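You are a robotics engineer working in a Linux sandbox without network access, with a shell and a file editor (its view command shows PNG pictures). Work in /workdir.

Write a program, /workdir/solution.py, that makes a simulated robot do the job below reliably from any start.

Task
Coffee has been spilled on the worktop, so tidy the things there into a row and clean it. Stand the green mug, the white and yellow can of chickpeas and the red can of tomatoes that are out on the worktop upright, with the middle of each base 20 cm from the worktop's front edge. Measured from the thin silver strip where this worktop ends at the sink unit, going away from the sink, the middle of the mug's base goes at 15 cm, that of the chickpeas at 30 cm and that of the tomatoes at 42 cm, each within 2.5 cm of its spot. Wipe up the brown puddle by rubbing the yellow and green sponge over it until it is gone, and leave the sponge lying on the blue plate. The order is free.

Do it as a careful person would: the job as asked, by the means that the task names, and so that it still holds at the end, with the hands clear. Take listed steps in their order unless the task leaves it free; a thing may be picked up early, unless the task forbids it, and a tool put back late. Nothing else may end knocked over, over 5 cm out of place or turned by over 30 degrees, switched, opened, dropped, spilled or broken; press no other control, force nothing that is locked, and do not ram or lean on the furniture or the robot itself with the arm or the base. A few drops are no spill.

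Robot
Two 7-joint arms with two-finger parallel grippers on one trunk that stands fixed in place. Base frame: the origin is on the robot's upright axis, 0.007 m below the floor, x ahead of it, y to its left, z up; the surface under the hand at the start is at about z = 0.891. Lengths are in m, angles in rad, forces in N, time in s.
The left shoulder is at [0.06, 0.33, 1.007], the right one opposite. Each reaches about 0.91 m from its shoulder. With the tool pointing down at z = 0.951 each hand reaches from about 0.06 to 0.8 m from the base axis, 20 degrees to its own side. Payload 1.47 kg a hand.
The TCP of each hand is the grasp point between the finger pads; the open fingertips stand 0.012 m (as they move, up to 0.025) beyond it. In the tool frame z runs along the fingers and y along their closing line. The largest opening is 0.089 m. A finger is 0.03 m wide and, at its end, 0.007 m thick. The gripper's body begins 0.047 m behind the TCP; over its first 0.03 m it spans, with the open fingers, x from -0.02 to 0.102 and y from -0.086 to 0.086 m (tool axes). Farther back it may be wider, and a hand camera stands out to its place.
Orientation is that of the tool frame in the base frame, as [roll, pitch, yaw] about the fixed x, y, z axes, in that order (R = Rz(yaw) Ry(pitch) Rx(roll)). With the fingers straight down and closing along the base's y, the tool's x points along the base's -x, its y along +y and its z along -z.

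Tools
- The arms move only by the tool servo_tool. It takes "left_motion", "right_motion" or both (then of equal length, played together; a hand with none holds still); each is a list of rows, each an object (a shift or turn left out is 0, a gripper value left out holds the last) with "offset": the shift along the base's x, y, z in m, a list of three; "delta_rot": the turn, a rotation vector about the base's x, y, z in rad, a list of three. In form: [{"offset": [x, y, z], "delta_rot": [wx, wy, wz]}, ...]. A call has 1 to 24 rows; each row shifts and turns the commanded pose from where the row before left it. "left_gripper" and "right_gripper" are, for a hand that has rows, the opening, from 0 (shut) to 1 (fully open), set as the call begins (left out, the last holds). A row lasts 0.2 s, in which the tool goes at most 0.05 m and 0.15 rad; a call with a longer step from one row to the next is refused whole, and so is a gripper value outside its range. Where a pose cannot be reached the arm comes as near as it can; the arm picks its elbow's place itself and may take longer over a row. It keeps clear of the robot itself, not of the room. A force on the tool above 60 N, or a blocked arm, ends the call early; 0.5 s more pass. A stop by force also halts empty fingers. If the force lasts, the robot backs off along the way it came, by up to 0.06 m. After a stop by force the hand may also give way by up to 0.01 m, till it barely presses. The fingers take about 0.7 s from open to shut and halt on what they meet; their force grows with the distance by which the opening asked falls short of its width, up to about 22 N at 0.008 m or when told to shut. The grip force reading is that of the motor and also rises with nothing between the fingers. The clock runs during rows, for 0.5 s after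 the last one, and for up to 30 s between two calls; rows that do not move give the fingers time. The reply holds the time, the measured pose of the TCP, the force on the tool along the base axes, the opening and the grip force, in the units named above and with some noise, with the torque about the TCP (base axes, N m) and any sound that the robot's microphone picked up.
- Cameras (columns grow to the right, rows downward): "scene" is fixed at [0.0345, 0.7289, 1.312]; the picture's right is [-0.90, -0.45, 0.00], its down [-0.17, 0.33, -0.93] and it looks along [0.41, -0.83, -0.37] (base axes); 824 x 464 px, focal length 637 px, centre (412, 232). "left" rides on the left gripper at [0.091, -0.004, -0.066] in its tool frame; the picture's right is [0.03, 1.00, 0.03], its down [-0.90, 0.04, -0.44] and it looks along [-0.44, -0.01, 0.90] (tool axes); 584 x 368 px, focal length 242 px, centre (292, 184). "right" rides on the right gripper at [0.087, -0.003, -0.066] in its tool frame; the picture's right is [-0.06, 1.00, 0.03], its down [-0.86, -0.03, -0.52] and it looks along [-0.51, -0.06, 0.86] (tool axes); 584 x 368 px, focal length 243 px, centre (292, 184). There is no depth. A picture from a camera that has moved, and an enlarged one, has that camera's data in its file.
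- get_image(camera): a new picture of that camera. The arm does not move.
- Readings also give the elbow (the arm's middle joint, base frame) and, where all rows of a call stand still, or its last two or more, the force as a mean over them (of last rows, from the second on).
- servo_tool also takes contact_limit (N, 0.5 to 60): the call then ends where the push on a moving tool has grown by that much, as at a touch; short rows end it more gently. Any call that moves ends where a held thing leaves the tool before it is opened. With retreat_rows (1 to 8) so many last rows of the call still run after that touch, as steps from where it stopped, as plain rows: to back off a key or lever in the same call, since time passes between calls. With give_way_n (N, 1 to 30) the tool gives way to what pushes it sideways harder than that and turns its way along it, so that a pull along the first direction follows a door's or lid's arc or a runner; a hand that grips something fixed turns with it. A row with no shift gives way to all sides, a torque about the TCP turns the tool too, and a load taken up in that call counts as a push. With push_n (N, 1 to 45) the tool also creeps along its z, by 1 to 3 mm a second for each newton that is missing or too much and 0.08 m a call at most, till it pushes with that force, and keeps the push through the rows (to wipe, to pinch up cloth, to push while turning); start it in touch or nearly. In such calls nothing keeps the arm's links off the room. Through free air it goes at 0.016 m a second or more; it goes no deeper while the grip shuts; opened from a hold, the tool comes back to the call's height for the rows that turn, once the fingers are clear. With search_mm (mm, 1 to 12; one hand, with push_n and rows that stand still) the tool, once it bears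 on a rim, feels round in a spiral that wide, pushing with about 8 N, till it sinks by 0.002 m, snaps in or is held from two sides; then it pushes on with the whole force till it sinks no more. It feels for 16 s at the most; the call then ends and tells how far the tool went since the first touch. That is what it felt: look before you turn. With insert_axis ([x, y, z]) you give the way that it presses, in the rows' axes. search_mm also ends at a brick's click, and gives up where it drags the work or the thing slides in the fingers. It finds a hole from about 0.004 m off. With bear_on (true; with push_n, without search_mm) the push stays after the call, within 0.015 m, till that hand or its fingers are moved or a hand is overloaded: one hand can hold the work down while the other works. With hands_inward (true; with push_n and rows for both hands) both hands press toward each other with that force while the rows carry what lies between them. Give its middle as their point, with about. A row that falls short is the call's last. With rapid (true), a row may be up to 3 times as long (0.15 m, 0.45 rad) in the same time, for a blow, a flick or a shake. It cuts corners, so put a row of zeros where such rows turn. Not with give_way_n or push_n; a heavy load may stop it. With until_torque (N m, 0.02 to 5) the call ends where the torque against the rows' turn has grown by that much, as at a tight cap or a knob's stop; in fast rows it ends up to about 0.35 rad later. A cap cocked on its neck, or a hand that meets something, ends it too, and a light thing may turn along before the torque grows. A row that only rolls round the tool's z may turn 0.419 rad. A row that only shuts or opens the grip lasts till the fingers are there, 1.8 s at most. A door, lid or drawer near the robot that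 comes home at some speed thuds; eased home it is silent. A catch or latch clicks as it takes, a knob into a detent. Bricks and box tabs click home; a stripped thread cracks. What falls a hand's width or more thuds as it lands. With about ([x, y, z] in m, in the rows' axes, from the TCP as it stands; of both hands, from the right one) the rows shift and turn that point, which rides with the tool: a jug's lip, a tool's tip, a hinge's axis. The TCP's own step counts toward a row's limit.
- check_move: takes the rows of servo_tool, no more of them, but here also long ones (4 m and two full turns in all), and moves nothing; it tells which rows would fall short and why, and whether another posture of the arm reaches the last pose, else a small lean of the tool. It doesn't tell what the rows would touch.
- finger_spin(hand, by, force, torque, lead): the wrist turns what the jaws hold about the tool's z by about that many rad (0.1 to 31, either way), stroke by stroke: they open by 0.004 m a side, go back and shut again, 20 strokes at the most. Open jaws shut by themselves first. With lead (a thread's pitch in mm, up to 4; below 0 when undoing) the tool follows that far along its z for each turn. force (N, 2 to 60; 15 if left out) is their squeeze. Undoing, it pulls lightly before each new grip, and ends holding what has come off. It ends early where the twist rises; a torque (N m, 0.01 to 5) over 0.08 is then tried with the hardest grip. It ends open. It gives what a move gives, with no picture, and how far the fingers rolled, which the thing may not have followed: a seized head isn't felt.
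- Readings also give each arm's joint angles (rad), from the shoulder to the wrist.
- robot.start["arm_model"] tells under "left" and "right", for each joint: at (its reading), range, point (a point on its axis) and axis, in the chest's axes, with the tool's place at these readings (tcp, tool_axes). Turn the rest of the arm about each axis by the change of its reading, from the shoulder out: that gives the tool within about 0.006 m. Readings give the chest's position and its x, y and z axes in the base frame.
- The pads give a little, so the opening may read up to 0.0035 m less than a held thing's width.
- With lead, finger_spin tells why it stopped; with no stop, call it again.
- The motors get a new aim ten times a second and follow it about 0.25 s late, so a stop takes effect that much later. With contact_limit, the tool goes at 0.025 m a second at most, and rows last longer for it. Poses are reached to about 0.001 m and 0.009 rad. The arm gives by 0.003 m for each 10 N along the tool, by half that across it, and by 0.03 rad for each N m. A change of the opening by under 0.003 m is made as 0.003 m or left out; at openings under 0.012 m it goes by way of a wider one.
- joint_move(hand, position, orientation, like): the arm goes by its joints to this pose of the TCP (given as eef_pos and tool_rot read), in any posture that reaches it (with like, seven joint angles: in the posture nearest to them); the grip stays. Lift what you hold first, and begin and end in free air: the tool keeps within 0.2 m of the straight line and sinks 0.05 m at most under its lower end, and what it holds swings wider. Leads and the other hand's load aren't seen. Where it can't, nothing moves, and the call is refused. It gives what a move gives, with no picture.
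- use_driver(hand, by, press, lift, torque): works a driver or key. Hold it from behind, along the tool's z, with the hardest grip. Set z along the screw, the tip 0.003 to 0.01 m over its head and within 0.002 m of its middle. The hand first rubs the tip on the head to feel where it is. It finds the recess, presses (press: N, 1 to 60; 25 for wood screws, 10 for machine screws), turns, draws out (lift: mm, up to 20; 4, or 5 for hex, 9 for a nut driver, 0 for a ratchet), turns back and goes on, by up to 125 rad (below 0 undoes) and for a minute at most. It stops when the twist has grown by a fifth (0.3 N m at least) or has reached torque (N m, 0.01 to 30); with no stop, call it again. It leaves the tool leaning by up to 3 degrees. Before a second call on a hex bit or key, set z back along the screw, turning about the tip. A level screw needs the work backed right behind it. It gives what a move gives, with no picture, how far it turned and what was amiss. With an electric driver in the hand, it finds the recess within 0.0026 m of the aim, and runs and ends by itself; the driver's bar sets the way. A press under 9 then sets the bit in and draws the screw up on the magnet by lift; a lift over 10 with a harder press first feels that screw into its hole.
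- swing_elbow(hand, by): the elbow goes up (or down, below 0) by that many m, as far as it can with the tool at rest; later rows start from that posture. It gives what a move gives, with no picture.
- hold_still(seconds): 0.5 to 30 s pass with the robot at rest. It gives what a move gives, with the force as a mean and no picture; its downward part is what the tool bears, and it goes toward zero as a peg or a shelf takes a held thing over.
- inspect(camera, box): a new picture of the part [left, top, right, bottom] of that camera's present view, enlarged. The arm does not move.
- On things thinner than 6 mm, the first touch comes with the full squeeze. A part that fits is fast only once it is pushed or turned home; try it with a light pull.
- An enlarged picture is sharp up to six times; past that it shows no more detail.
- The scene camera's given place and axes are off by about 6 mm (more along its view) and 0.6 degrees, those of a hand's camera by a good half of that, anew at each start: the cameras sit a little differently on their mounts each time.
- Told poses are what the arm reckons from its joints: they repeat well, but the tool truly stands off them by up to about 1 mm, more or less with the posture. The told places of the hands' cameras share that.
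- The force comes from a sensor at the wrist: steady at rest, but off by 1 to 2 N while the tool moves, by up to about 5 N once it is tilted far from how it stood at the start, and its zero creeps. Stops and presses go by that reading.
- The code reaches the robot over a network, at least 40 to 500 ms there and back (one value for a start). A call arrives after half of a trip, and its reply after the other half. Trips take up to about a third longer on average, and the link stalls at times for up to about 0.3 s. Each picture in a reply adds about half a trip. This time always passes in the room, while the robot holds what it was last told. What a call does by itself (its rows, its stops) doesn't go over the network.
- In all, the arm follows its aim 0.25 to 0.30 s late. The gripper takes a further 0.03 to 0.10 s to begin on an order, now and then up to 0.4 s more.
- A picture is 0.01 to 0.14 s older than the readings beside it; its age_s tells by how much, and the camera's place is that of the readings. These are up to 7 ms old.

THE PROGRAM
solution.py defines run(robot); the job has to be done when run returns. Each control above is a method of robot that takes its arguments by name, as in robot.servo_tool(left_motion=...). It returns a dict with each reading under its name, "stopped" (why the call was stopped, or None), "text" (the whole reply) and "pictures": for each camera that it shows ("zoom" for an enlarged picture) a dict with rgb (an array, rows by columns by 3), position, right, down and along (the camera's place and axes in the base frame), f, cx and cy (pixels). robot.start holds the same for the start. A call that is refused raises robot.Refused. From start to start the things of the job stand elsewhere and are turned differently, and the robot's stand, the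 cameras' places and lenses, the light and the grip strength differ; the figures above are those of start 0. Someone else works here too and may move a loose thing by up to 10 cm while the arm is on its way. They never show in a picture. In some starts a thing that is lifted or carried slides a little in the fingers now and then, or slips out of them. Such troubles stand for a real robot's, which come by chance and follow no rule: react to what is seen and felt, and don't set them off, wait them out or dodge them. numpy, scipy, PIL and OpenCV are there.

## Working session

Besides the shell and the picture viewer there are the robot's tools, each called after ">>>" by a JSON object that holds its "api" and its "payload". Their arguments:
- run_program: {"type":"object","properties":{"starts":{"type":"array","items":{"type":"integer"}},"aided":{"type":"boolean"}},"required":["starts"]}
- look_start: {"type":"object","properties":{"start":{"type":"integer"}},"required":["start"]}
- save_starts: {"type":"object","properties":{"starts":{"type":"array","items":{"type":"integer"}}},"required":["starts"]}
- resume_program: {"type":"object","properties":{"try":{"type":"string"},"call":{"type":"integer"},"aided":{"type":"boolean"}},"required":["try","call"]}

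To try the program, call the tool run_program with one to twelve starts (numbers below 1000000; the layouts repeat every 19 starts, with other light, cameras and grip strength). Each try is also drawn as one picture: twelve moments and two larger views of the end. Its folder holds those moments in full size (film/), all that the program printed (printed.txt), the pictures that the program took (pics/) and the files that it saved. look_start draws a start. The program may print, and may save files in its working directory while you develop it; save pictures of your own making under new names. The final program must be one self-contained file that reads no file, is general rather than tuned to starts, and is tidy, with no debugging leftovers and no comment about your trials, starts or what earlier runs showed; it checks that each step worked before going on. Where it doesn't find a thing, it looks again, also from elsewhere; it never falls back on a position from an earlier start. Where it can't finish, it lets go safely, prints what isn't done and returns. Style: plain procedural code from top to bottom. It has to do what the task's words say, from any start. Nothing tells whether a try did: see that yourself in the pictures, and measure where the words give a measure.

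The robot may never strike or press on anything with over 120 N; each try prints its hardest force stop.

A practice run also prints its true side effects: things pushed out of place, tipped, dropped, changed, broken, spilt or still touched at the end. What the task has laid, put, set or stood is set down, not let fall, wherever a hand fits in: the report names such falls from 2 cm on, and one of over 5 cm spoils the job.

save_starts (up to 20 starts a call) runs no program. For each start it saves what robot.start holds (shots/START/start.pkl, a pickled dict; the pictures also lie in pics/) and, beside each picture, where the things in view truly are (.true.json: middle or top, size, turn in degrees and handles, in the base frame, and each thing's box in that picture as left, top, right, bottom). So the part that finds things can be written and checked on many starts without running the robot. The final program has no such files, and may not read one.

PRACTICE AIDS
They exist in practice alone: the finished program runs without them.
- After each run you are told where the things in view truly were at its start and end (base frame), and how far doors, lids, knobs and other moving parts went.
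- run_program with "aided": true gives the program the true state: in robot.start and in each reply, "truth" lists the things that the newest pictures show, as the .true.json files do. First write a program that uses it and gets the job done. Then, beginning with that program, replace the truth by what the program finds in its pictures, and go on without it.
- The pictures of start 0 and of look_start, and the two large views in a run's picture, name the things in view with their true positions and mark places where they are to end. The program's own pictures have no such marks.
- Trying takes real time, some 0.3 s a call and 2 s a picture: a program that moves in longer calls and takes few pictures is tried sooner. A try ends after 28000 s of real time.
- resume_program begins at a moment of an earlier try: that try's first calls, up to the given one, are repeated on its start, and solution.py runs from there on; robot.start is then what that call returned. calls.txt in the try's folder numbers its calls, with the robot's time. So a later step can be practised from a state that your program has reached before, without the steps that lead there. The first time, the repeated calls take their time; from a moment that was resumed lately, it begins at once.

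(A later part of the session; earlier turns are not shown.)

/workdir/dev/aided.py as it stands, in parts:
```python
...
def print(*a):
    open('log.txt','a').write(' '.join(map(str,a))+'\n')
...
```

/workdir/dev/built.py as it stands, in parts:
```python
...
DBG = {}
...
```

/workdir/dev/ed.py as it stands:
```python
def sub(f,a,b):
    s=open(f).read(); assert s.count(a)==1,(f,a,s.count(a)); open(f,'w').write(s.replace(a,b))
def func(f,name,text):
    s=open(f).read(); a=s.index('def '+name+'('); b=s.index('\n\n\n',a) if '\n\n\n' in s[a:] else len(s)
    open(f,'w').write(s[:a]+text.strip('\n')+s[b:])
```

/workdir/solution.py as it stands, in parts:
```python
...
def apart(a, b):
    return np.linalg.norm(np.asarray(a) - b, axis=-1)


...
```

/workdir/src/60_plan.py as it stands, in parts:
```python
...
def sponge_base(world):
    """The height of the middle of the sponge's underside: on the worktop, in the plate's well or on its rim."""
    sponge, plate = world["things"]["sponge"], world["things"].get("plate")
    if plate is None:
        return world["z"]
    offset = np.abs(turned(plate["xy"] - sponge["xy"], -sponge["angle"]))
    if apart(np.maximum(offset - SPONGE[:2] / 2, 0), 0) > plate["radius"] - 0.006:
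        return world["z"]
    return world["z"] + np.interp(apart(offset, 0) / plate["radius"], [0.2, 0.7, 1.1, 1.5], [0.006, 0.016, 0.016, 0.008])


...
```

```bash
cd /workdir && PYTHONPATH=dev python3 - <<'EOF'
from ed import sub
sub("src/60_plan.py", '''    return world["z"] + np.interp(apart(offset, 0) / plate["radius"], [0.2, 0.7, 1.1, 1.5], [0.006, 0.016, 0.016, 0.008])
''', '''    outward = apart(offset, 0) / plate["radius"]
    return world["z"] + np.interp(outward, [0.2, 0.7, 1.1, 1.5], [0.006, 0.016, 0.016, 0.008])
''')
EOF
python3 dev/final.py; grep -n "outward" solution.py; grep -c "open(\|pickle\|DBG" solution.py; cat dev/score.py; ls runs/011_start11 runs/011_start11/pics | head -30
```

```text
986 lines
656:    outward = apart(offset, 0) / plate["radius"]
657:    return world["z"] + np.interp(outward, [0.2, 0.7, 1.1, 1.5], [0.006, 0.016, 0.016, 0.008])
0
import pickle,glob,sys,numpy as np
np.set_printoptions(precision=1,suppress=True,linewidth=220,legacy='1.25')
NAMES={'mug':'mug','chickpeas':'can of chickpeas','tomatoes':'can of tomatoes','sponge':'sponge','plate':'side plate'}
def unit(a): return np.array([np.cos(a),np.sin(a)])
def true_xy(T,n):
    t=T[NAMES[n]];c=np.array(t['centre'][:2])
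    if n=='mug': c=c-0.019*unit(np.radians(t['yaw'])) if 'yaw' in t else c
    return c
for d in sys.argv[1:]:
    try: D=pickle.load(open(d+'/shots.pkl','rb'))
    except Exception as e: print(d,e); continue
    T={}
    for s in D['shots']: T.update({t['name']:t for t in s['truth']}); s['T']=dict(T)
    print('==',d,'t',D['shots'][-1]['t'],'|',open(d+'/printed.txt').read().strip().replace('\n',' '))
    if not D['notes']: continue
    w=D['notes'][-1][1]
    print('  stains',[[None if x is None else round(x,3) for x in n[2]['stains']] for n in D['notes'] if n[2]['stains']], 'found',''.join('Y' if len(n[1]['things'])==5 else 'n' for n in D['notes']),'cal',D['cal'][1], f"dz {1000*np.ptp(D['cal'][0]):.1f}", f"edge {D['edge'].max():.2f} strip {D['strip'].max():.2f}")
    if not T: continue
    W=T['worktop end'];s=W['size'][0]/0.46;u=unit(np.radians(W['yaw']));v=np.array([-u[1],u[0]]);O=np.array(W['top'][:2])-s*(0.25*u+0.13*v);R=np.array([u,v])
    print(f"  z {1000*(w['z']-W['top'][2]):.1f} s {s:.3f} corner",1000*R@(w['corner']-O),'end',*[f"{n[:3]} {1000*(R@(true_xy(T,n)-O)-[g,0.2])} t{T[NAMES[n]].get('tilt')}" for n,g in (('mug',.15),('chickpeas',.3),('tomatoes',.42))],'sp',1000*(true_xy(T,'sponge')-true_xy(T,'plate')))
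    print('  tops',*[f"{1000*(t-T[NAMES[n]]['foot_top_z'][1]):.1f}" for n,t in w['tops'].items()],'close',*[f"{n[:1]}{1000*np.linalg.norm(xy-true_xy(D['shots'][i]['T'],n)):.1f}" for i,n,xy in D['close']])
runs/011_start11:
calls.txt
film
film.png
log.txt
pics
printed.txt
shots.pkl
solution.py

runs/011_start11/pics:
000_left.json
000_left.png
000_right.json
000_right.png
000_scene.json
000_scene.png
003_left.json
003_left.png
004_right.json
004_right.png
008_left.json
008_left.png
009_right.json
009_right.png
013_left.json
013_left.png
014_right.json
014_right.png
017_left.json
```

>>> {"api": "run_program", "payload": {"starts": [209,210,211,212,213,214,215,216,217,218], "aided": false}}

```text
start 209: the program ran to its end; ended at 274 s after 150 calls; force stops 0; side effects: none; picture: runs/012_start209/film.png
truly, at the start (base frame, m): mug middle [0.421, 0.241, 0.937], turned -94.0 degrees; worktop end top [0.486, 0.074, 0.891], turned -94.0 degrees; can of chickpeas middle [0.397, 0.108, 0.944], turned -23.0 degrees; can of tomatoes middle [0.424, -0.063, 0.944], turned 36.0 degrees; sponge middle [0.374, -0.188, 0.907]; side plate middle [0.398, -0.432, 0.9], turned -45.0 degrees; kitchen scale tare button middle [0.675, 0.086, 0.909], slid to -0.0 (shut 0.0, open 0.002); seasoning dish middle [0.664, -0.068, 0.913], turned -99.0 degrees; top drawer middle [0.587, 0.017, 0.767], slid to 0.0 (shut 0.0, open 0.466); kitchen scale middle [0.751, 0.152, 0.899], turned -82.0 degrees
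truly, at the end (base frame, m): mug middle [0.567, 0.148, 0.937], turned -95.0 degrees; worktop end top [0.486, 0.074, 0.891], turned -94.0 degrees; can of chickpeas middle [0.557, 0.015, 0.944], turned -22.0 degrees; can of tomatoes middle [0.548, -0.104, 0.944], turned 35.0 degrees; sponge middle [0.398, -0.431, 0.913]; side plate middle [0.398, -0.432, 0.9], turned -45.0 degrees; seasoning dish middle [0.664, -0.068, 0.913], turned -99.0 degrees; kitchen scale tare button middle [0.675, 0.086, 0.909], slid to -0.0 (shut 0.0, open 0.002); cheese bowl middle [0.743, -0.227, 0.923], turned -73.0 degrees; kitchen scale middle [0.751, 0.152, 0.899], turned -82.0 degrees
truly, parts that move: kitchen scale tare button slides from 0 (shut) to 2 (open) mm: -0 at the start, -0 to -0 on the way, -0 at the end; top drawer slides from 0 (shut) to 466 (open) mm: 0 at the start, 0 to 0 on the way, 0 at the end; minus key slides from 0 (shut) to 1 (open) mm: -0 at the start, -0 to -0 on the way, -0 at the end
Done.

start 210: the program ran to its end; ended at 248 s after 153 calls; force stops 0; side effects: none; picture: runs/012_start210/film.png
truly, at the start (base frame, m): mug middle [0.415, 0.298, 0.953], turned -90.0 degrees; can of chickpeas middle [0.416, 0.166, 0.959], turned -83.0 degrees; can of tomatoes middle [0.427, 0.065, 0.958], turned -171.0 degrees; sponge middle [0.407, -0.115, 0.922]; side plate middle [0.469, -0.338, 0.915], turned -94.0 degrees; cheese bowl middle [0.713, -0.077, 0.938], turned -65.0 degrees; seasoning dish middle [0.682, 0.066, 0.928], turned -96.0 degrees; kitchen scale tare button middle [0.733, 0.155, 0.925], slid to -0.0 (shut 0.0, open 0.002)
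truly, at the end (base frame, m): mug middle [0.576, 0.238, 0.953], turned -91.0 degrees; worktop end top [0.504, 0.156, 0.906], turned -90.0 degrees; can of chickpeas middle [0.575, 0.109, 0.959], turned -84.0 degrees; can of tomatoes middle [0.573, -0.014, 0.958], turned -170.0 degrees; sponge middle [0.471, -0.342, 0.928]; side plate middle [0.469, -0.338, 0.915], turned -94.0 degrees; seasoning dish middle [0.682, 0.066, 0.928], turned -96.0 degrees; cheese bowl middle [0.713, -0.077, 0.938], turned -65.0 degrees; kitchen scale middle [0.768, 0.251, 0.914], turned -53.0 degrees
truly, parts that move: kitchen scale tare button slides from 0 (shut) to 2 (open) mm: -0 at the start, -0 to -0 on the way, -0 at the end; minus key slides from 0 (shut) to 2 (open) mm: -0 at the start, -0 to -0 on the way, -0 at the end; top drawer slides from 0 (shut) to 475 (open) mm: 0 at the start, 0 to 0 on the way, 0 at the end; top pan unit pan drawer slides from 0 (shut) to 475 (open) mm: 0 at the start, 0 to 0 on the way, 0 at the end; second drawer slides from 0 (shut) to 475 (open) mm: 0 at the start, 0 to 0 on the way, 0 at the end
Done.

start 211: the program ran to its end; ended at 261 s after 149 calls; force stops 0; side effects: none; picture: runs/012_start211/film.png
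truly, at the start (base frame, m): mug middle [0.503, 0.27, 0.948], turned -87.0 degrees; worktop end top [0.513, 0.134, 0.901], turned -87.0 degrees; can of chickpeas middle [0.476, 0.144, 0.952], turned -177.0 degrees; can of tomatoes middle [0.494, 0.002, 0.954], turned 174.0 degrees; sponge middle [0.452, -0.156, 0.917]; side plate middle [0.508, -0.347, 0.911], turned -92.0 degrees
truly, at the end (base frame, m): mug middle [0.578, 0.22, 0.948], turned -87.0 degrees; worktop end top [0.513, 0.134, 0.901], turned -87.0 degrees; can of chickpeas middle [0.589, 0.091, 0.952], turned -177.0 degrees; can of tomatoes middle [0.594, -0.03, 0.954], turned 173.0 degrees; sponge middle [0.506, -0.346, 0.923]; side plate middle [0.508, -0.347, 0.911], turned -92.0 degrees; cheese bowl middle [0.751, -0.086, 0.934], turned -123.0 degrees; seasoning dish middle [0.717, 0.066, 0.924], turned -87.0 degrees; kitchen scale tare button middle [0.735, 0.176, 0.92], slid to -0.0 (shut 0.0, open 0.002); kitchen scale middle [0.789, 0.263, 0.91], turned -64.0 degrees; tongs middle [0.757, -0.253, 0.916], turned 35.0 degrees
truly, parts that move: kitchen scale tare button slides from 0 (shut) to 2 (open) mm: -0 at the start, -0 to -0 on the way, -0 at the end; top drawer slides from 0 (shut) to 475 (open) mm: 0 at the start, 0 to 0 on the way, 0 at the end; minus key slides from 0 (shut) to 2 (open) mm: -0 at the start, -0 to -0 on the way, -0 at the end; plus key slides from 0 (shut) to 2 (open) mm: -0 at the start, -0 to -0 on the way, -0 at the end; heat key slides from 0 (shut) to 2 (open) mm: -0 at the start, -0 to -0 on the way, -0 at the end; power key slides from 0 (shut) to 2 (open) mm: -0 at the start, -0 to -0 on the way, -0 at the end
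Done.

start 212: the program ran to its end; ended at 378 s after 203 calls; force stops 0; side effects: none; picture: runs/012_start212/film.png
truly, at the start (base frame, m): mug middle [0.451, 0.291, 0.941], turned -91.0 degrees; can of chickpeas middle [0.446, 0.108, 0.952], turned -19.0 degrees; can of tomatoes middle [0.422, -0.024, 0.948], turned -61.0 degrees; sponge middle [0.395, -0.168, 0.91]; side plate middle [0.435, -0.369, 0.903], turned -100.0 degrees; kitchen scale tare button middle [0.664, 0.223, 0.913], slid to -0.0 (shut 0.0, open 0.002); seasoning dish middle [0.679, 0.074, 0.916], turned -135.0 degrees; top drawer middle [0.579, 0.076, 0.768], slid to 0.0 (shut 0.0, open 0.475)
truly, at the end (base frame, m): mug middle [0.546, 0.21, 0.941], turned -90.0 degrees; worktop end top [0.472, 0.127, 0.894], turned -91.0 degrees; can of chickpeas middle [0.548, 0.08, 0.952], turned -19.0 degrees; can of tomatoes middle [0.542, -0.042, 0.948], turned -67.0 degrees; sponge middle [0.436, -0.368, 0.916]; side plate middle [0.435, -0.369, 0.903], turned -100.0 degrees; kitchen scale tare button middle [0.664, 0.223, 0.913], slid to -0.0 (shut 0.0, open 0.002); seasoning dish middle [0.679, 0.074, 0.916], turned -135.0 degrees; cheese bowl middle [0.736, -0.17, 0.926], turned -134.0 degrees; kitchen scale middle [0.759, 0.261, 0.902], turned -101.0 degrees
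truly, parts that move: kitchen scale tare button slides from 0 (shut) to 2 (open) mm: -0 at the start, -0 to -0 on the way, -0 at the end; top drawer slides from 0 (shut) to 475 (open) mm: 0 at the start, 0 to 0 on the way, 0 at the end; minus key slides from 0 (shut) to 2 (open) mm: -0 at the start, -0 to -0 on the way, -0 at the end; plus key slides from 0 (shut) to 2 (open) mm: -0 at the start, -0 to -0 on the way, -0 at the end; top pan unit pan drawer slides from 0 (shut) to 475 (open) mm: 0 at the start, 0 to 0 on the way, 0 at the end; second drawer slides from 0 (shut) to 475 (open) mm: 0 at the start, 0 to 0 on the way, 0 at the end
Looking again: the right hand met something or lost its load.
Looking again: the left hand met something or lost its load.
Done.

start 213: the program ran to its end; ended at 270 s after 151 calls; force stops 0; side effects: none; picture: runs/012_start213/film.png
truly, at the start (base frame, m): mug middle [0.391, 0.296, 0.951], turned -89.0 degrees; worktop end top [0.465, 0.18, 0.904], turned -89.0 degrees; can of chickpeas middle [0.397, 0.159, 0.96], turned 142.0 degrees; can of tomatoes middle [0.394, 0.033, 0.963], turned 112.0 degrees; sponge middle [0.401, -0.063, 0.92]; side plate middle [0.454, -0.322, 0.914], turned -91.0 degrees; cheese bowl middle [0.665, -0.13, 0.936], turned -98.0 degrees; kitchen scale tare button middle [0.642, 0.243, 0.923], slid to -0.0 (shut 0.0, open 0.002); seasoning dish middle [0.675, 0.145, 0.927], turned -99.0 degrees
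truly, at the end (base frame, m): mug middle [0.536, 0.264, 0.951], turned -89.0 degrees; worktop end top [0.465, 0.18, 0.904], turned -89.0 degrees; can of chickpeas middle [0.538, 0.133, 0.96], turned 142.0 degrees; can of tomatoes middle [0.54, 0.012, 0.963], turned 112.0 degrees; sponge middle [0.453, -0.319, 0.926]; side plate middle [0.454, -0.322, 0.914], turned -91.0 degrees; kitchen scale tare button middle [0.642, 0.243, 0.923], slid to -0.0 (shut 0.0, open 0.002); cheese bowl middle [0.665, -0.13, 0.936], turned -98.0 degrees; seasoning dish middle [0.675, 0.145, 0.927], turned -99.0 degrees; kitchen scale middle [0.724, 0.304, 0.913], turned -86.0 degrees
truly, parts that move: kitchen scale tare button slides from 0 (shut) to 2 (open) mm: -0 at the start, -0 to -0 on the way, -0 at the end; minus key slides from 0 (shut) to 2 (open) mm: -0 at the start, -0 to -0 on the way, -0 at the end; top drawer slides from 0 (shut) to 475 (open) mm: 0 at the start, 0 to 0 on the way, 0 at the end; plus key slides from 0 (shut) to 2 (open) mm: -0 at the start, -0 to -0 on the way, -0 at the end; heat key slides from 0 (shut) to 2 (open) mm: -0 at the start, -0 to -0 on the way, -0 at the end
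Done.

start 214: the program ran to its end; ended at 253 s after 149 calls; force stops 0; side effects: none; picture: runs/012_start214/film.png
truly, at the start (base frame, m): mug middle [0.388, 0.372, 0.957], turned -90.0 degrees; worktop end top [0.48, 0.186, 0.91], turned -90.0 degrees; can of chickpeas middle [0.42, 0.224, 0.968], turned 6.0 degrees; can of tomatoes middle [0.388, 0.077, 0.964], turned -175.0 degrees; sponge middle [0.41, -0.075, 0.926]; side plate middle [0.455, -0.3, 0.92], turned -99.0 degrees; minus key middle [0.701, -0.474, 0.971], slid to -0.0 (shut 0.0, open 0.002); kitchen scale tare button middle [0.667, 0.3, 0.929], slid to -0.0 (shut 0.0, open 0.002); seasoning dish middle [0.664, 0.087, 0.933], turned -126.0 degrees; plus key middle [0.701, -0.548, 0.971], slid to -0.0 (shut 0.0, open 0.002); tongs middle [0.73, -0.213, 0.925], turned 17.0 degrees; cheese bowl middle [0.693, -0.105, 0.943], turned -94.0 degrees; heat key middle [0.701, -0.581, 0.971], slid to -0.0 (shut 0.0, open 0.002)
truly, at the end (base frame, m): mug middle [0.552, 0.269, 0.957], turned -90.0 degrees; worktop end top [0.48, 0.186, 0.91], turned -90.0 degrees; can of chickpeas middle [0.553, 0.14, 0.968], turned 5.0 degrees; can of tomatoes middle [0.552, 0.019, 0.964], turned -176.0 degrees; sponge middle [0.455, -0.301, 0.932]; side plate middle [0.455, -0.3, 0.92], turned -99.0 degrees; seasoning dish middle [0.664, 0.087, 0.933], turned -126.0 degrees; cheese bowl middle [0.693, -0.105, 0.943], turned -94.0 degrees; tongs middle [0.73, -0.213, 0.925], turned 17.0 degrees
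truly, parts that move: minus key slides from 0 (shut) to 2 (open) mm: -0 at the start, -0 to -0 on the way, -0 at the end; kitchen scale tare button slides from 0 (shut) to 2 (open) mm: -0 at the start, -0 to -0 on the way, -0 at the end; plus key slides from 0 (shut) to 2 (open) mm: -0 at the start, -0 to -0 on the way, -0 at the end; heat key slides from 0 (shut) to 2 (open) mm: -0 at the start, -0 to -0 on the way, -0 at the end; top drawer slides from 0 (shut) to 475 (open) mm: 0 at the start, 0 to 0 on the way, 0 at the end; power key slides from 0 (shut) to 2 (open) mm: -0 at the start, -0 to -0 on the way, -0 at the end
Done.

start 215: the program ran to its end; ended at 275 s after 167 calls; force stops 0; side effects: none; picture: runs/012_start215/film.png
truly, at the start (base frame, m): mug middle [0.446, 0.29, 0.932], turned -89.0 degrees; worktop end top [0.497, 0.183, 0.885], turned -89.0 degrees; can of chickpeas middle [0.482, 0.155, 0.941], turned 137.0 degrees; can of tomatoes middle [0.453, 0.02, 0.938], turned 77.0 degrees; sponge middle [0.42, -0.134, 0.901]; side plate middle [0.476, -0.294, 0.895], turned -81.0 degrees; seasoning dish middle [0.68, 0.13, 0.908], turned -109.0 degrees; kitchen scale tare button middle [0.685, 0.283, 0.904], slid to -0.0 (shut 0.0, open 0.002); top drawer middle [0.603, 0.135, 0.762], slid to 0.0 (shut 0.0, open 0.466); cheese bowl middle [0.71, -0.04, 0.918], turned -95.0 degrees
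truly, at the end (base frame, m): mug middle [0.571, 0.267, 0.932], turned -89.0 degrees; worktop end top [0.497, 0.183, 0.885], turned -89.0 degrees; can of chickpeas middle [0.572, 0.13, 0.941], turned 136.0 degrees; can of tomatoes middle [0.574, 0.011, 0.938], turned 76.0 degrees; sponge middle [0.475, -0.293, 0.907]; side plate middle [0.478, -0.294, 0.895], turned -81.0 degrees; kitchen scale tare button middle [0.685, 0.283, 0.904], slid to -0.0 (shut 0.0, open 0.002); cheese bowl middle [0.71, -0.04, 0.918], turned -95.0 degrees; seasoning dish middle [0.68, 0.13, 0.908], turned -109.0 degrees; kitchen scale middle [0.776, 0.325, 0.894], turned -98.0 degrees; tongs middle [0.743, -0.228, 0.9], turned -11.0 degrees
truly, parts that move: kitchen scale tare button slides from 0 (shut) to 2 (open) mm: -0 at the start, -0 to -0 on the way, -0 at the end; top drawer slides from 0 (shut) to 466 (open) mm: 0 at the start, 0 to 0 on the way, 0 at the end; minus key slides from 0 (shut) to 1 (open) mm: -0 at the start, -0 to -0 on the way, -0 at the end
Looking again: the place of the chickpeas has changed.
Done.

start 216: the program ran to its end; ended at 249 s after 148 calls; force stops 0; side effects: none; picture: runs/012_start216/film.png
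truly, at the start (base frame, m): mug middle [0.518, 0.286, 0.954], turned -94.0 degrees; can of chickpeas middle [0.497, 0.105, 0.959], turned 136.0 degrees; can of tomatoes middle [0.467, -0.011, 0.966], turned -94.0 degrees; sponge middle [0.423, -0.136, 0.923]; side plate middle [0.503, -0.381, 0.917], turned 89.0 degrees; kitchen scale tare button middle [0.707, 0.21, 0.926], slid to -0.0 (shut 0.0, open 0.002)
truly, at the end (base frame, m): mug middle [0.616, 0.202, 0.954], turned -94.0 degrees; worktop end top [0.537, 0.125, 0.907], turned -94.0 degrees; can of chickpeas middle [0.608, 0.071, 0.959], turned 135.0 degrees; can of tomatoes middle [0.597, -0.046, 0.966], turned -95.0 degrees; sponge middle [0.503, -0.382, 0.929]; side plate middle [0.503, -0.381, 0.917], turned 89.0 degrees; cheese bowl middle [0.753, -0.125, 0.94], turned -126.0 degrees; seasoning dish middle [0.748, 0.063, 0.93], turned -59.0 degrees; kitchen scale middle [0.802, 0.249, 0.916], turned -100.0 degrees
truly, parts that move: kitchen scale tare button slides from 0 (shut) to 2 (open) mm: -0 at the start, -0 to -0 on the way, -0 at the end; minus key slides from 0 (shut) to 2 (open) mm: -0 at the start, -0 to -0 on the way, -0 at the end; top drawer slides from 0 (shut) to 475 (open) mm: 0 at the start, 0 to 0 on the way, 0 at the end; plus key slides from 0 (shut) to 2 (open) mm: -0 at the start, -0 to -0 on the way, -0 at the end; heat key slides from 0 (shut) to 2 (open) mm: -0 at the start, -0 to -0 on the way, -0 at the end; top pan unit pan drawer slides from 0 (shut) to 475 (open) mm: 0 at the start, 0 to 0 on the way, 0 at the end; second drawer slides from 0 (shut) to 475 (open) mm: 0 at the start, 0 to 0 on the way, 0 at the end
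Done.

start 217: the program ran to its end; ended at 254 s after 151 calls; force stops 0; side effects: none; picture: runs/012_start217/film.png
truly, at the start (base frame, m): mug middle [0.461, 0.229, 0.926], turned -92.0 degrees; worktop end top [0.514, 0.082, 0.879], turned -92.0 degrees; can of chickpeas middle [0.458, 0.115, 0.933], turned 2.0 degrees; can of tomatoes middle [0.416, -0.038, 0.93], turned 165.0 degrees; sponge middle [0.436, -0.152, 0.895]; side plate middle [0.47, -0.42, 0.889], turned 89.0 degrees; cheese bowl middle [0.759, -0.222, 0.911], turned -53.0 degrees; kitchen scale tare button middle [0.674, 0.114, 0.898], slid to -0.0 (shut 0.0, open 0.002)
truly, at the end (base frame, m): mug middle [0.589, 0.16, 0.926], turned -92.0 degrees; worktop end top [0.514, 0.082, 0.879], turned -92.0 degrees; can of chickpeas middle [0.586, 0.026, 0.933], turned 2.0 degrees; can of tomatoes middle [0.58, -0.093, 0.93], turned 165.0 degrees; sponge middle [0.47, -0.423, 0.901]; side plate middle [0.47, -0.42, 0.889], turned 89.0 degrees; kitchen scale tare button middle [0.674, 0.114, 0.898], slid to -0.0 (shut 0.0, open 0.002); seasoning dish middle [0.726, -0.012, 0.902], turned -59.0 degrees; cheese bowl middle [0.759, -0.222, 0.911], turned -53.0 degrees; kitchen scale middle [0.759, 0.167, 0.888], turned -91.0 degrees
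truly, parts that move: kitchen scale tare button slides from 0 (shut) to 2 (open) mm: -0 at the start, -0 to -0 on the way, -0 at the end; minus key slides from 0 (shut) to 1 (open) mm: -0 at the start, -0 to -0 on the way, -0 at the end
Done.

start 218: the program ran to its end; ended at 263 s after 169 calls; force stops 0; side effects: none; picture: runs/012_start218/film.png
truly, at the start (base frame, m): mug middle [0.48, 0.363, 0.957], turned -85.0 degrees; can of chickpeas middle [0.463, 0.191, 0.968], turned 95.0 degrees; can of tomatoes middle [0.497, 0.058, 0.967], turned -95.0 degrees; sponge middle [0.475, -0.067, 0.925]; side plate middle [0.569, -0.274, 0.919], turned -100.0 degrees
truly, at the end (base frame, m): mug middle [0.589, 0.323, 0.957], turned -84.0 degrees; worktop end top [0.528, 0.229, 0.909], turned -85.0 degrees; can of chickpeas middle [0.601, 0.192, 0.968], turned 95.0 degrees; can of tomatoes middle [0.611, 0.073, 0.967], turned -95.0 degrees; sponge middle [0.567, -0.272, 0.932]; side plate middle [0.569, -0.274, 0.919], turned -100.0 degrees; seasoning dish middle [0.74, 0.226, 0.932], turned -72.0 degrees; cheese bowl middle [0.792, -0.012, 0.942], turned -68.0 degrees; kitchen scale middle [0.778, 0.396, 0.918], turned -98.0 degrees
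truly, parts that move: kitchen scale tare button slides from 0 (shut) to 2 (open) mm: -0 at the start, -0 to -0 on the way, -0 at the end; top drawer slides from 0 (shut) to 484 (open) mm: 0 at the start, 0 to 0 on the way, 0 at the end; minus key slides from 0 (shut) to 2 (open) mm: -0 at the start, -0 to -0 on the way, -0 at the end; second drawer slides from 0 (shut) to 484 (open) mm: 0 at the start, 0 to 0 on the way, 0 at the end; top pan unit pan drawer slides from 0 (shut) to 484 (open) mm: 0 at the start, 0 to 0 on the way, 0 at the end; plus key slides from 0 (shut) to 2 (open) mm: -0 at the start, -0 to -0 on the way, -0 at the end; heat key slides from 0 (shut) to 2 (open) mm: -0 at the start, -0 to -0 on the way, -0 at the end; power key slides from 0 (shut) to 2 (open) mm: -0 at the start, -0 to -0 on the way, -0 at the end
Looking again: the place of the mug has changed.
Done.
```

```bash
cd /workdir && cat > dev/meas.py <<'EOF'
import numpy as np, sys
np.set_printoptions(precision=0, suppress=True)
def unit(a): a=np.radians(a); return np.array([np.cos(a),np.sin(a)])
worst=0
for line in sys.stdin:
    if not line.strip(): continue
    n,mx,my,ma,wx,wy,wa,cx,cy,tx,ty,sx,sy,px,py=map(float,line.split())
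    s={0:.98,6:.98,8:.98,11:.98,12:.98,9:1.02}.get(int(n)%19,1.0)
    u=unit(wa);v=np.array([-u[1],u[0]]);O=np.array([wx,wy])-s*(.25*u+.13*v);R=np.array([u,v])
    e=[1000*(R@(p-O)-[g,.2]) for p,g in ((np.array([mx,my])-.019*unit(ma),.15),(np.array([cx,cy]),.3),(np.array([tx,ty]),.42))]
    worst=max(worst,np.linalg.norm(e,axis=1).max())
    print(int(n),'off spot mm (mug, chickpeas, tomatoes)',np.linalg.norm(e,axis=1),'sponge from plate middle',round(1000*np.hypot(sx-px,sy-py)))
print('worst',round(worst,1))
EOF
python3 dev/meas.py <<'EOF'
209 .567 .148 -95 .486 .074 -94 .557 .015 .548 -.104 .398 -.431 .398 -.432
210 .576 .238 -91 .504 .156 -90 .575 .109 .573 -.014 .471 -.342 .469 -.338
211 .578 .22 -87 .513 .134 -87 .589 .091 .594 -.03 .506 -.346 .508 -.347
212 .546 .21 -90 .472 .127 -91 .548 .08 .542 -.042 .436 -.368 .435 -.369
213 .536 .264 -89 .465 .18 -89 .538 .133 .54 .012 .453 -.319 .454 -.322
214 .552 .269 -90 .48 .186 -90 .553 .14 .552 .019 .455 -.301 .455 -.3
215 .571 .267 -89 .497 .183 -89 .572 .13 .574 .011 .475 -.293 .478 -.294
216 .616 .202 -94 .537 .125 -94 .608 .071 .597 -.046 .503 -.382 .503 -.381
217 .589 .16 -92 .514 .082 -92 .586 .026 .58 -.093 .47 -.423 .47 -.42
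218 .589 .323 -84 .528 .229 -85 .601 .192 .611 .073 .567 -.272 .569 -.274
EOF
cat > dev/ba.py <<'EOF'
import sys,glob,json,numpy as np,cv2
tiles=[]
for d in sys.argv[1:]:
    fs=sorted(glob.glob(d+'/pics/*_right.png'))
    for f,t in ((fs[4],'before'),(fs[-3],'after')):
        im=cv2.resize(cv2.imread(f),(440,277),interpolation=cv2.INTER_AREA)
        for c,w in (((0,0,0),3),((0,255,255),1)): cv2.putText(im,d.split('start')[1]+' '+t,(4,16),0,.55,c,w)
        tiles.append(im)
while len(tiles)%4: tiles.append(0*tiles[0])
cv2.imwrite('dev/g.png',np.vstack([np.hstack(tiles[i:i+4]) for i in range(0,len(tiles),4)]))
EOF
python3 dev/ba.py runs/012_*; head -c 1500 runs/012_start212/calls.txt
```

```text
209 off spot mm (mug, chickpeas, tomatoes) [5. 3. 2.] sponge from plate middle 1
210 off spot mm (mug, chickpeas, tomatoes) [3. 3. 1.] sponge from plate middle 4
211 off spot mm (mug, chickpeas, tomatoes) [2. 5. 3.] sponge from plate middle 2
212 off spot mm (mug, chickpeas, tomatoes) [4. 8. 4.] sponge from plate middle 1
213 off spot mm (mug, chickpeas, tomatoes) [3. 3. 2.] sponge from plate middle 3
214 off spot mm (mug, chickpeas, tomatoes) [3. 5. 4.] sponge from plate middle 1
215 off spot mm (mug, chickpeas, tomatoes) [7. 2. 2.] sponge from plate middle 3
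216 off spot mm (mug, chickpeas, tomatoes) [4. 5. 4.] sponge from plate middle 1
217 off spot mm (mug, chickpeas, tomatoes) [5. 2. 2.] sponge from plate middle 3
218 off spot mm (mug, chickpeas, tomatoes) [3. 3. 3.] sponge from plate middle 3
worst 8.1
1 1.5 s servo_tool
2 2.9 s hold_still
3 3.3 s get_image
4 4.0 s get_image
5 6.4 s servo_tool
6 7.8 s hold_still
7 8.2 s get_image
8 8.9 s get_image
9 13.6 s servo_tool
10 15.0 s hold_still
11 15.4 s get_image
12 16.1 s get_image
13 19.6 s servo_tool
14 21.0 s hold_still
15 21.4 s get_image
16 22.1 s get_image
17 24.3 s servo_tool
18 25.7 s hold_still
19 26.1 s get_image
20 26.8 s get_image
21 29.8 s servo_tool
22 31.2 s hold_still
23 31.6 s get_image
24 32.2 s get_image
25 44.0 s servo_tool
26 45.4 s servo_tool
27 46.8 s hold_still
28 47.1 s get_image
29 50.1 s servo_tool
30 51.5 s hold_still
31 51.9 s get_image
32 53.4 s servo_tool
33 56.9 s servo_tool
34 58.2 s servo_tool
35 59.9 s servo_tool
36 65.9 s servo_tool
37 68.5 s servo_tool
38 69.8 s servo_tool
39 72.4 s servo_tool
40 73.8 s servo_tool
41 77.3 s servo_tool
42 78.8 s hold_still
43 79.2 s get_image
44 79.8 s get_image
45 81.8 s servo_tool
46 83.2 s hold_still
47 83.7 s get_image
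48 84.3 s get_image
49 87.2 s servo_tool
50 88.6 s hold_still
51 89.0 s get_image
52 89.7 s get_image
53 95.2 s servo_tool
54 96.8 s servo_tool
55 98.1 s hold_still
56 98.5 s get_image
57 100.8 s servo_tool
58 102.2 s hold_still
59 102.6 s get_image
60 104.0 s servo_tool
61 107.5 s servo_tool
62 109.1 s servo_tool
63 110.8 s servo_tool
64 115.9 s servo_tool
65 118.6 s servo_tool
66 119.9 s servo_tool
67 122.2 s servo_tool
68 124.3 s servo_tool
69 127.5 s servo_tool
70 128.9 s hold_still
71 129.3 s get_image
72 130.0 s get_image
73 132.1 s se
```

View /workdir/dev/g.png

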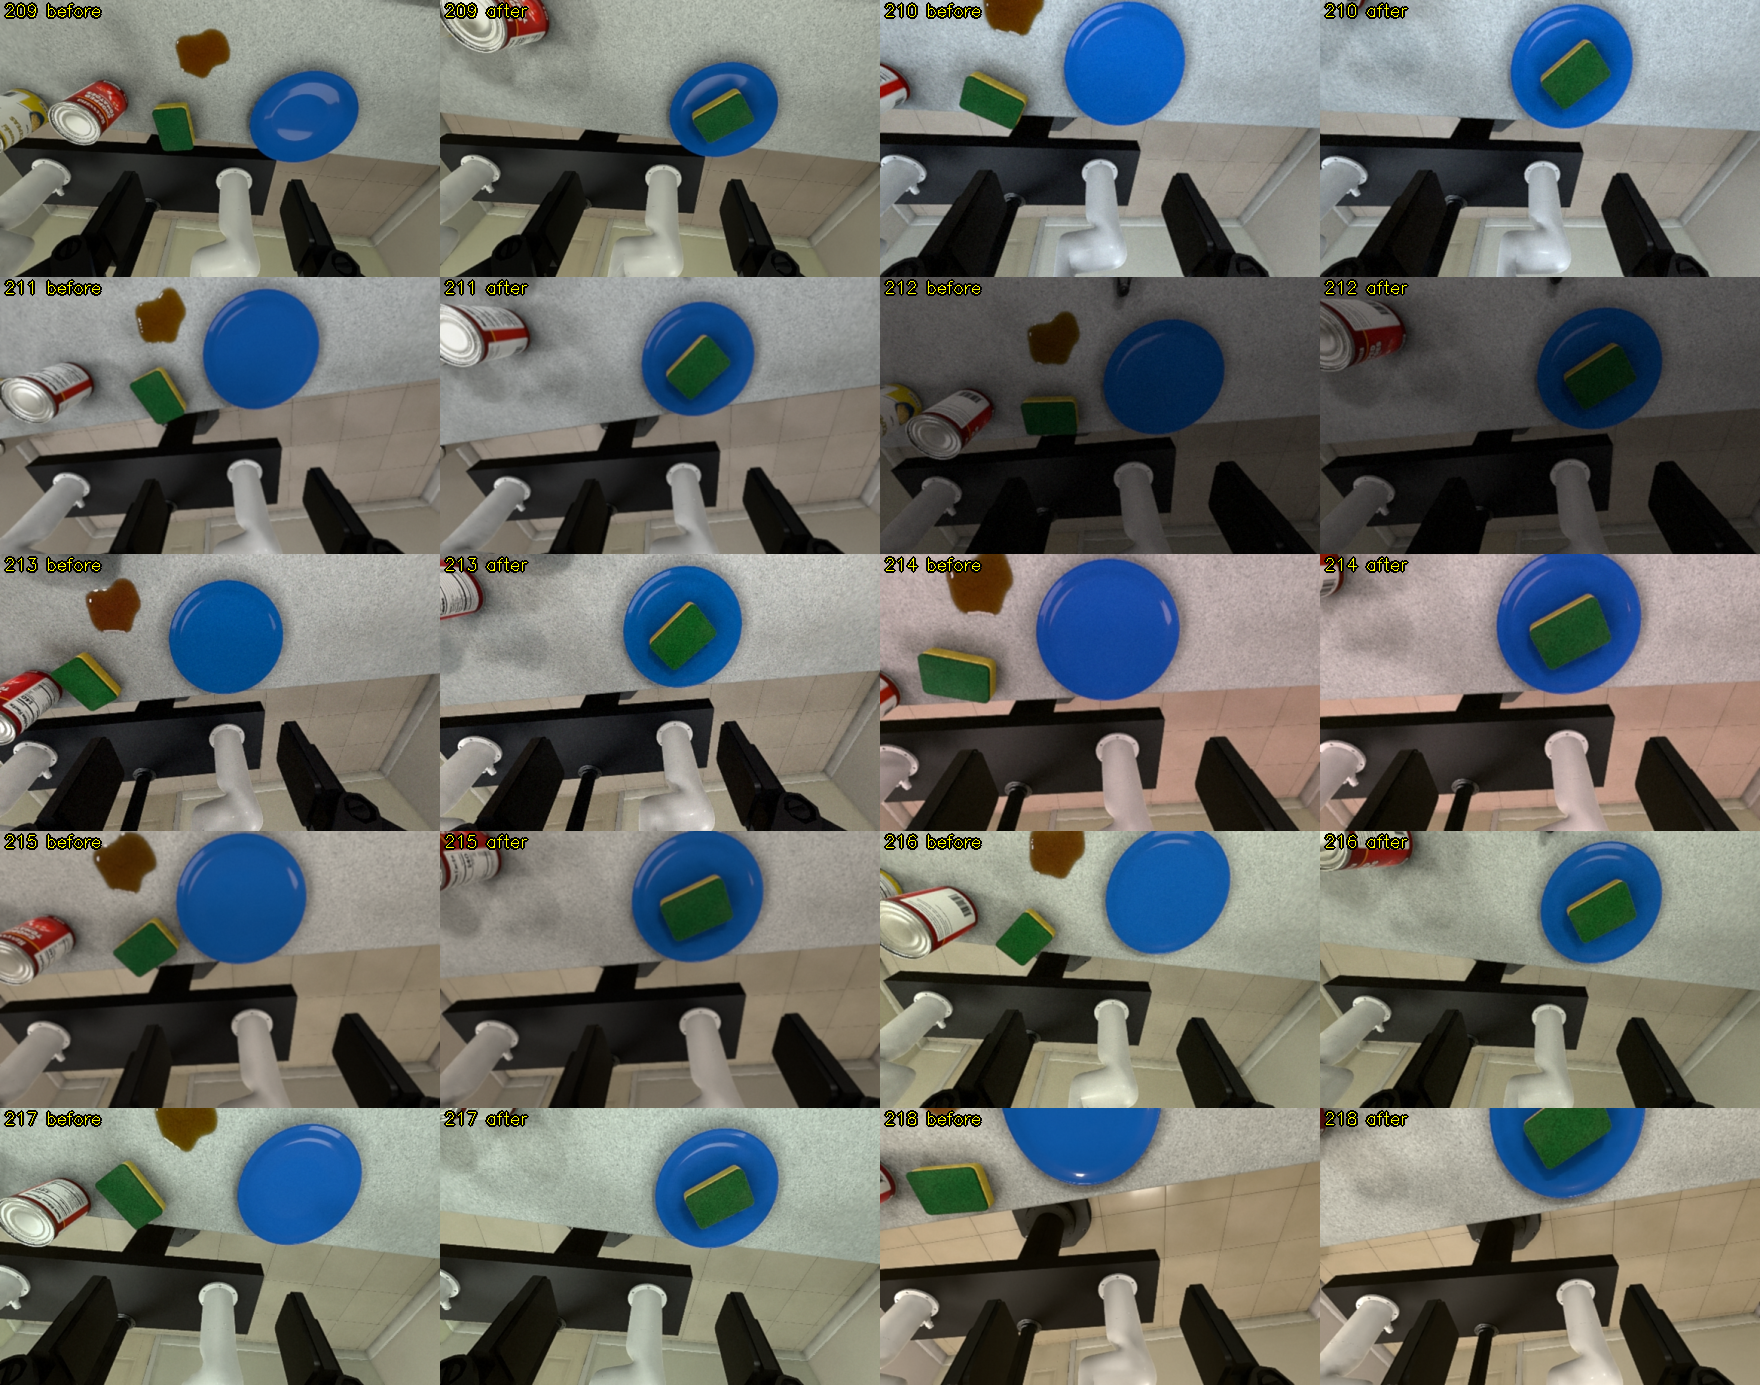

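View /workdir/runs/012_start212/film.png

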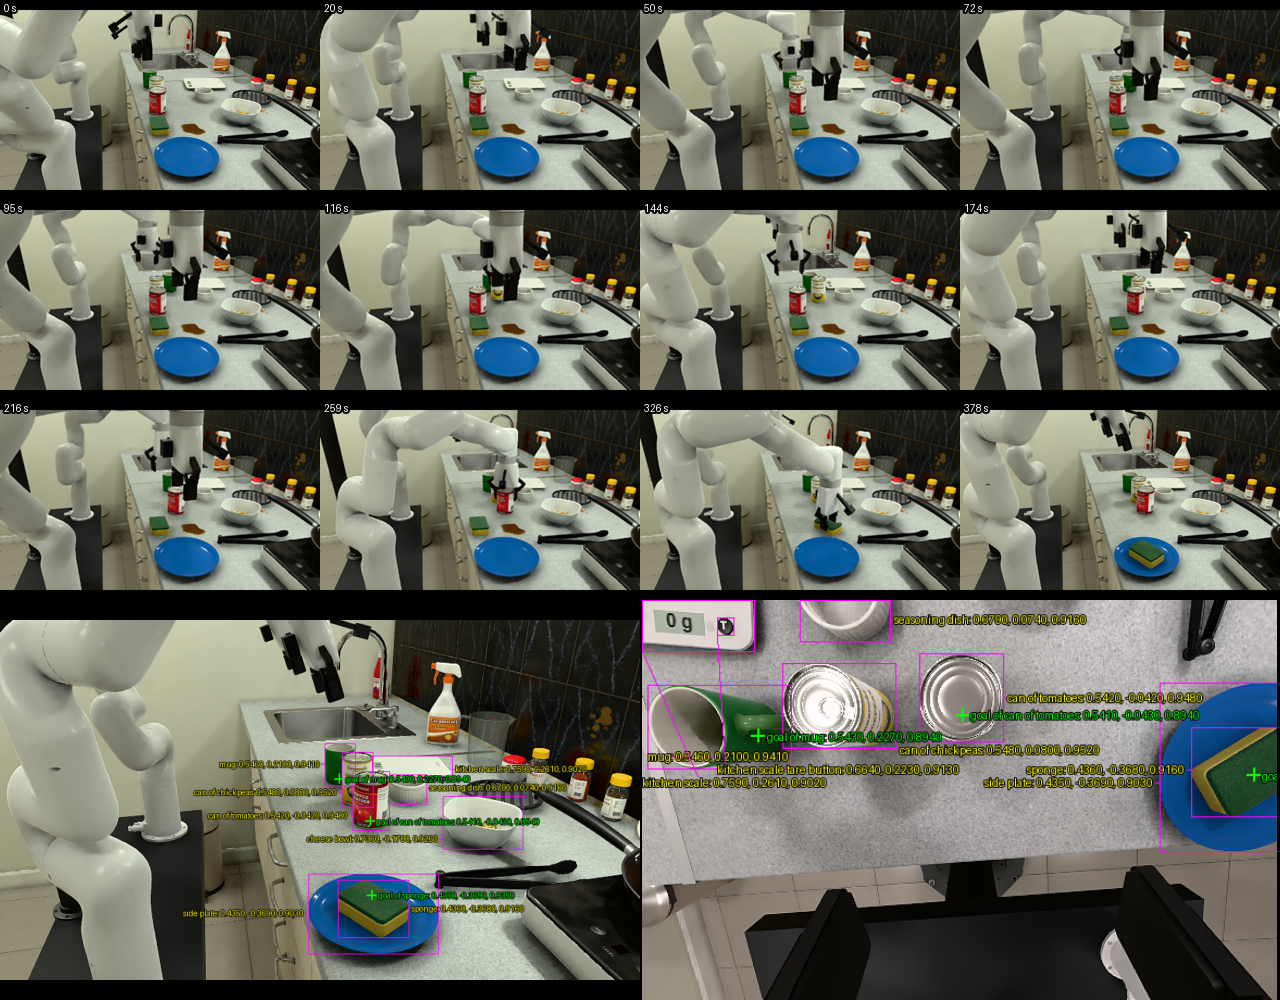

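```bash
cd /workdir && cmp solution.py runs/012_start212/solution.py && echo same && sed -i "s/(fs\[4\],'before'),(fs\[-3\],'after')/(fs[5],'before'),(fs[-2],'after')/" dev/ba.py && python3 dev/ba.py runs/012_*; grep -v "get_image\|hold_still" runs/012_start212/calls.txt | sed -n 36,85p | tr '\n' ';'
```

```text
same
77 136.8 s servo_tool;81 144.2 s servo_tool;82 145.6 s servo_tool;85 149.8 s servo_tool;88 152.9 s servo_tool;89 156.4 s servo_tool;90 158.0 s servo_tool;91 159.7 s servo_tool;92 164.2 s servo_tool;93 165.5 s servo_tool;94 168.3 s servo_tool;95 169.8 s servo_tool;96 173.9 s servo_tool;100 179.3 s servo_tool;104 184.0 s servo_tool;108 191.9 s servo_tool;109 193.2 s servo_tool;112 198.1 s servo_tool;115 201.3 s servo_tool;116 204.8 s servo_tool;117 206.4 s servo_tool;118 208.4 s servo_tool;119 209.9 s servo_tool;120 211.3 s servo_tool;121 212.6 s servo_tool;122 214.8 s servo_tool;123 216.1 s servo_tool;124 219.8 s servo_tool;128 224.5 s servo_tool;132 229.4 s servo_tool;136 237.2 s servo_tool;137 238.7 s servo_tool;140 243.5 s servo_tool;143 246.7 s servo_tool;144 250.2 s servo_tool;145 251.8 s servo_tool;146 253.5 s servo_tool;147 256.1 s servo_tool;148 258.8 s servo_tool;149 260.2 s servo_tool;150 262.5 s servo_tool;151 264.0 s servo_tool;152 267.9 s servo_tool;156 273.1 s servo_tool;160 277.9 s servo_tool;164 285.6 s servo_tool;165 286.9 s servo_tool;168 293.4 s servo_tool;171 296.7 s servo_tool;172 299.4 s servo_tool;
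```

View /workdir/dev/g.png

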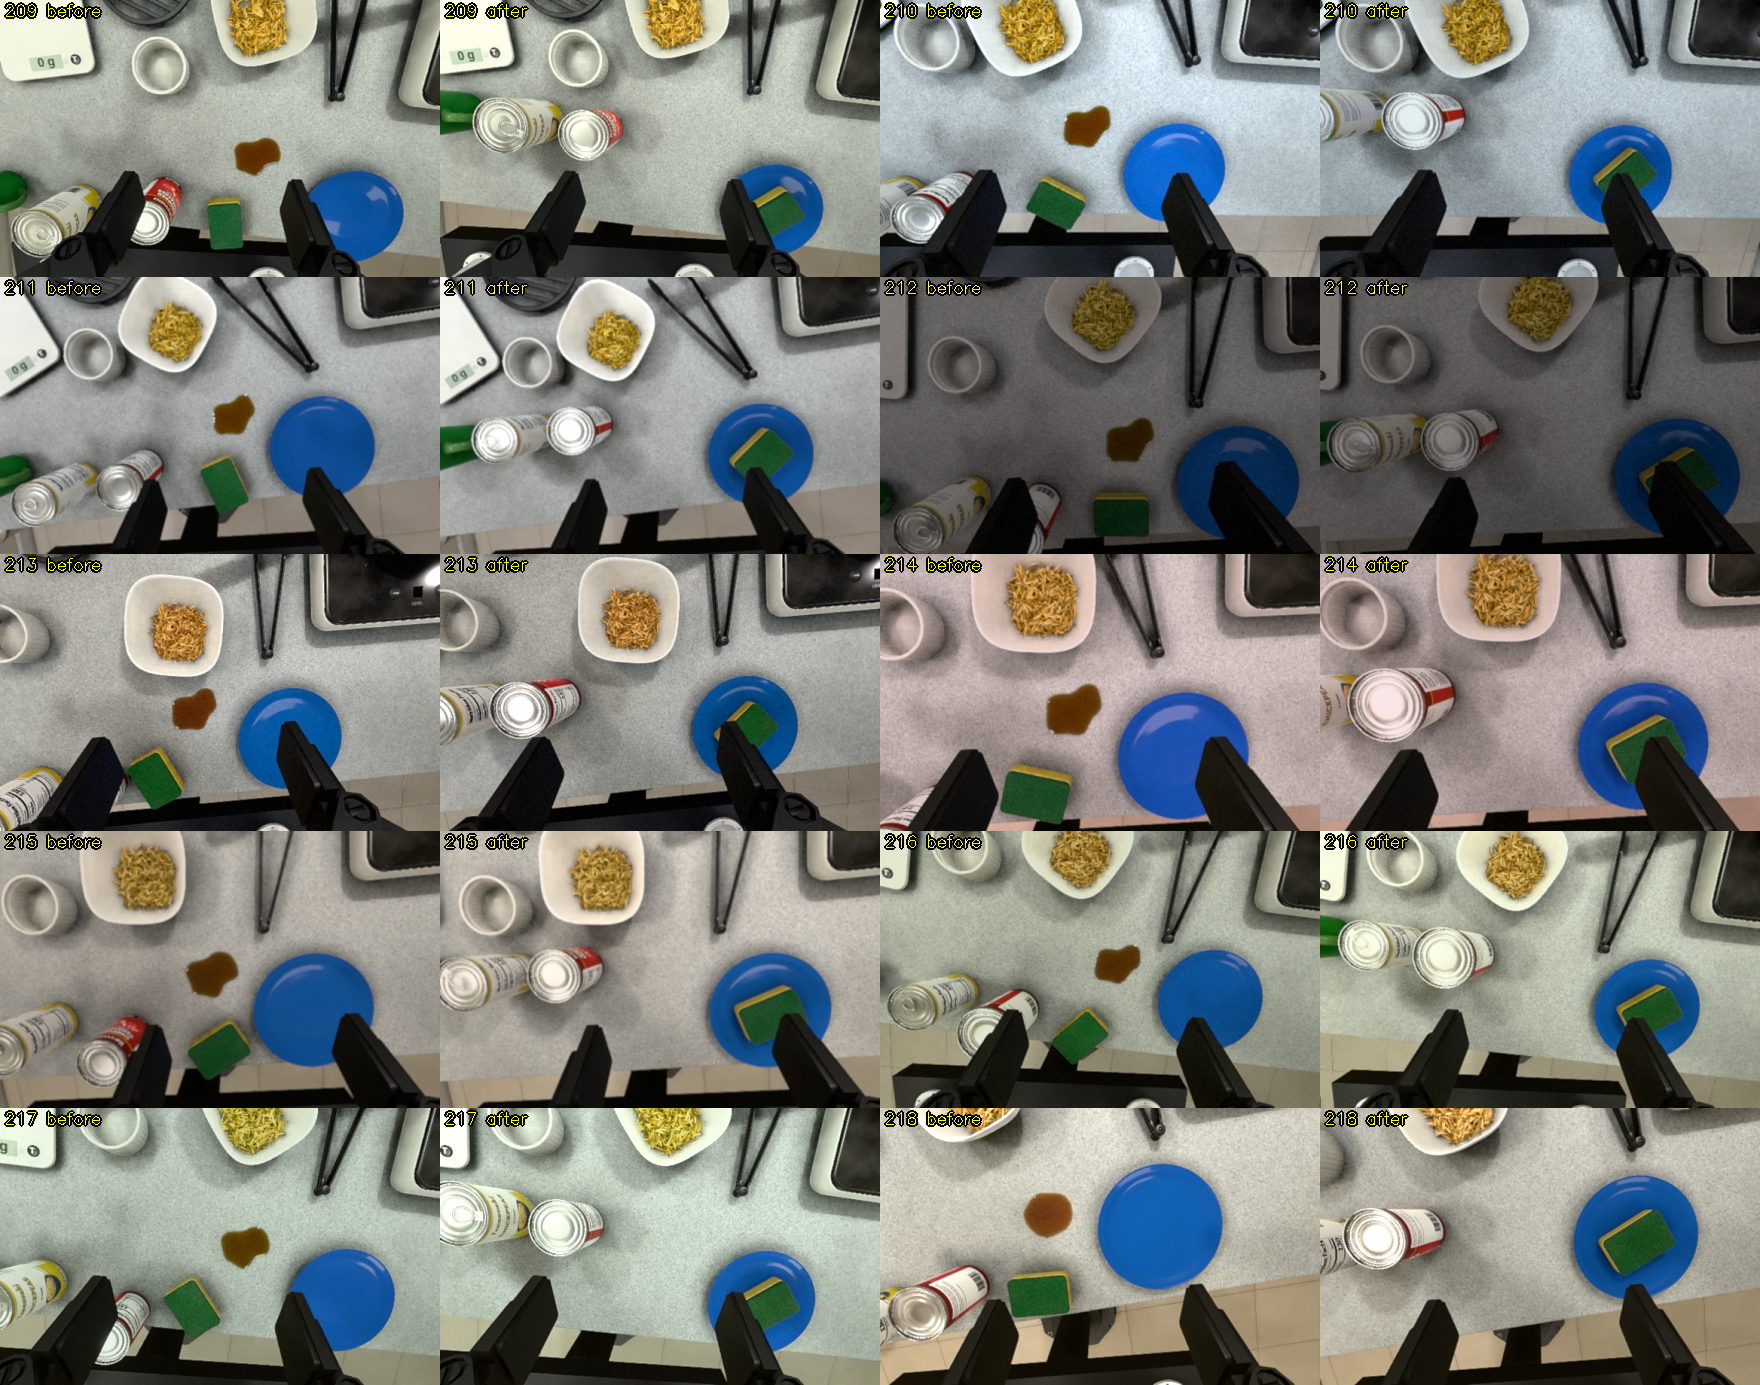

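```bash
cd /workdir && cp solution.py dev/final_solution.py && cat > solution.py <<'EOF'
def run(robot):
    s = robot.start
    print(s["stopped"])
    for h in ("left", "right"):
        print(h, s[h + "_eef_pos"], s[h + "_wrist_force"], s[h + "_grip_width"], s[h + "_grip_force"])
    print([l for l in s["text"].split("\n") if "sound" in l.lower() or "heard" in l.lower()])
EOF
```

```text
(no output)
```

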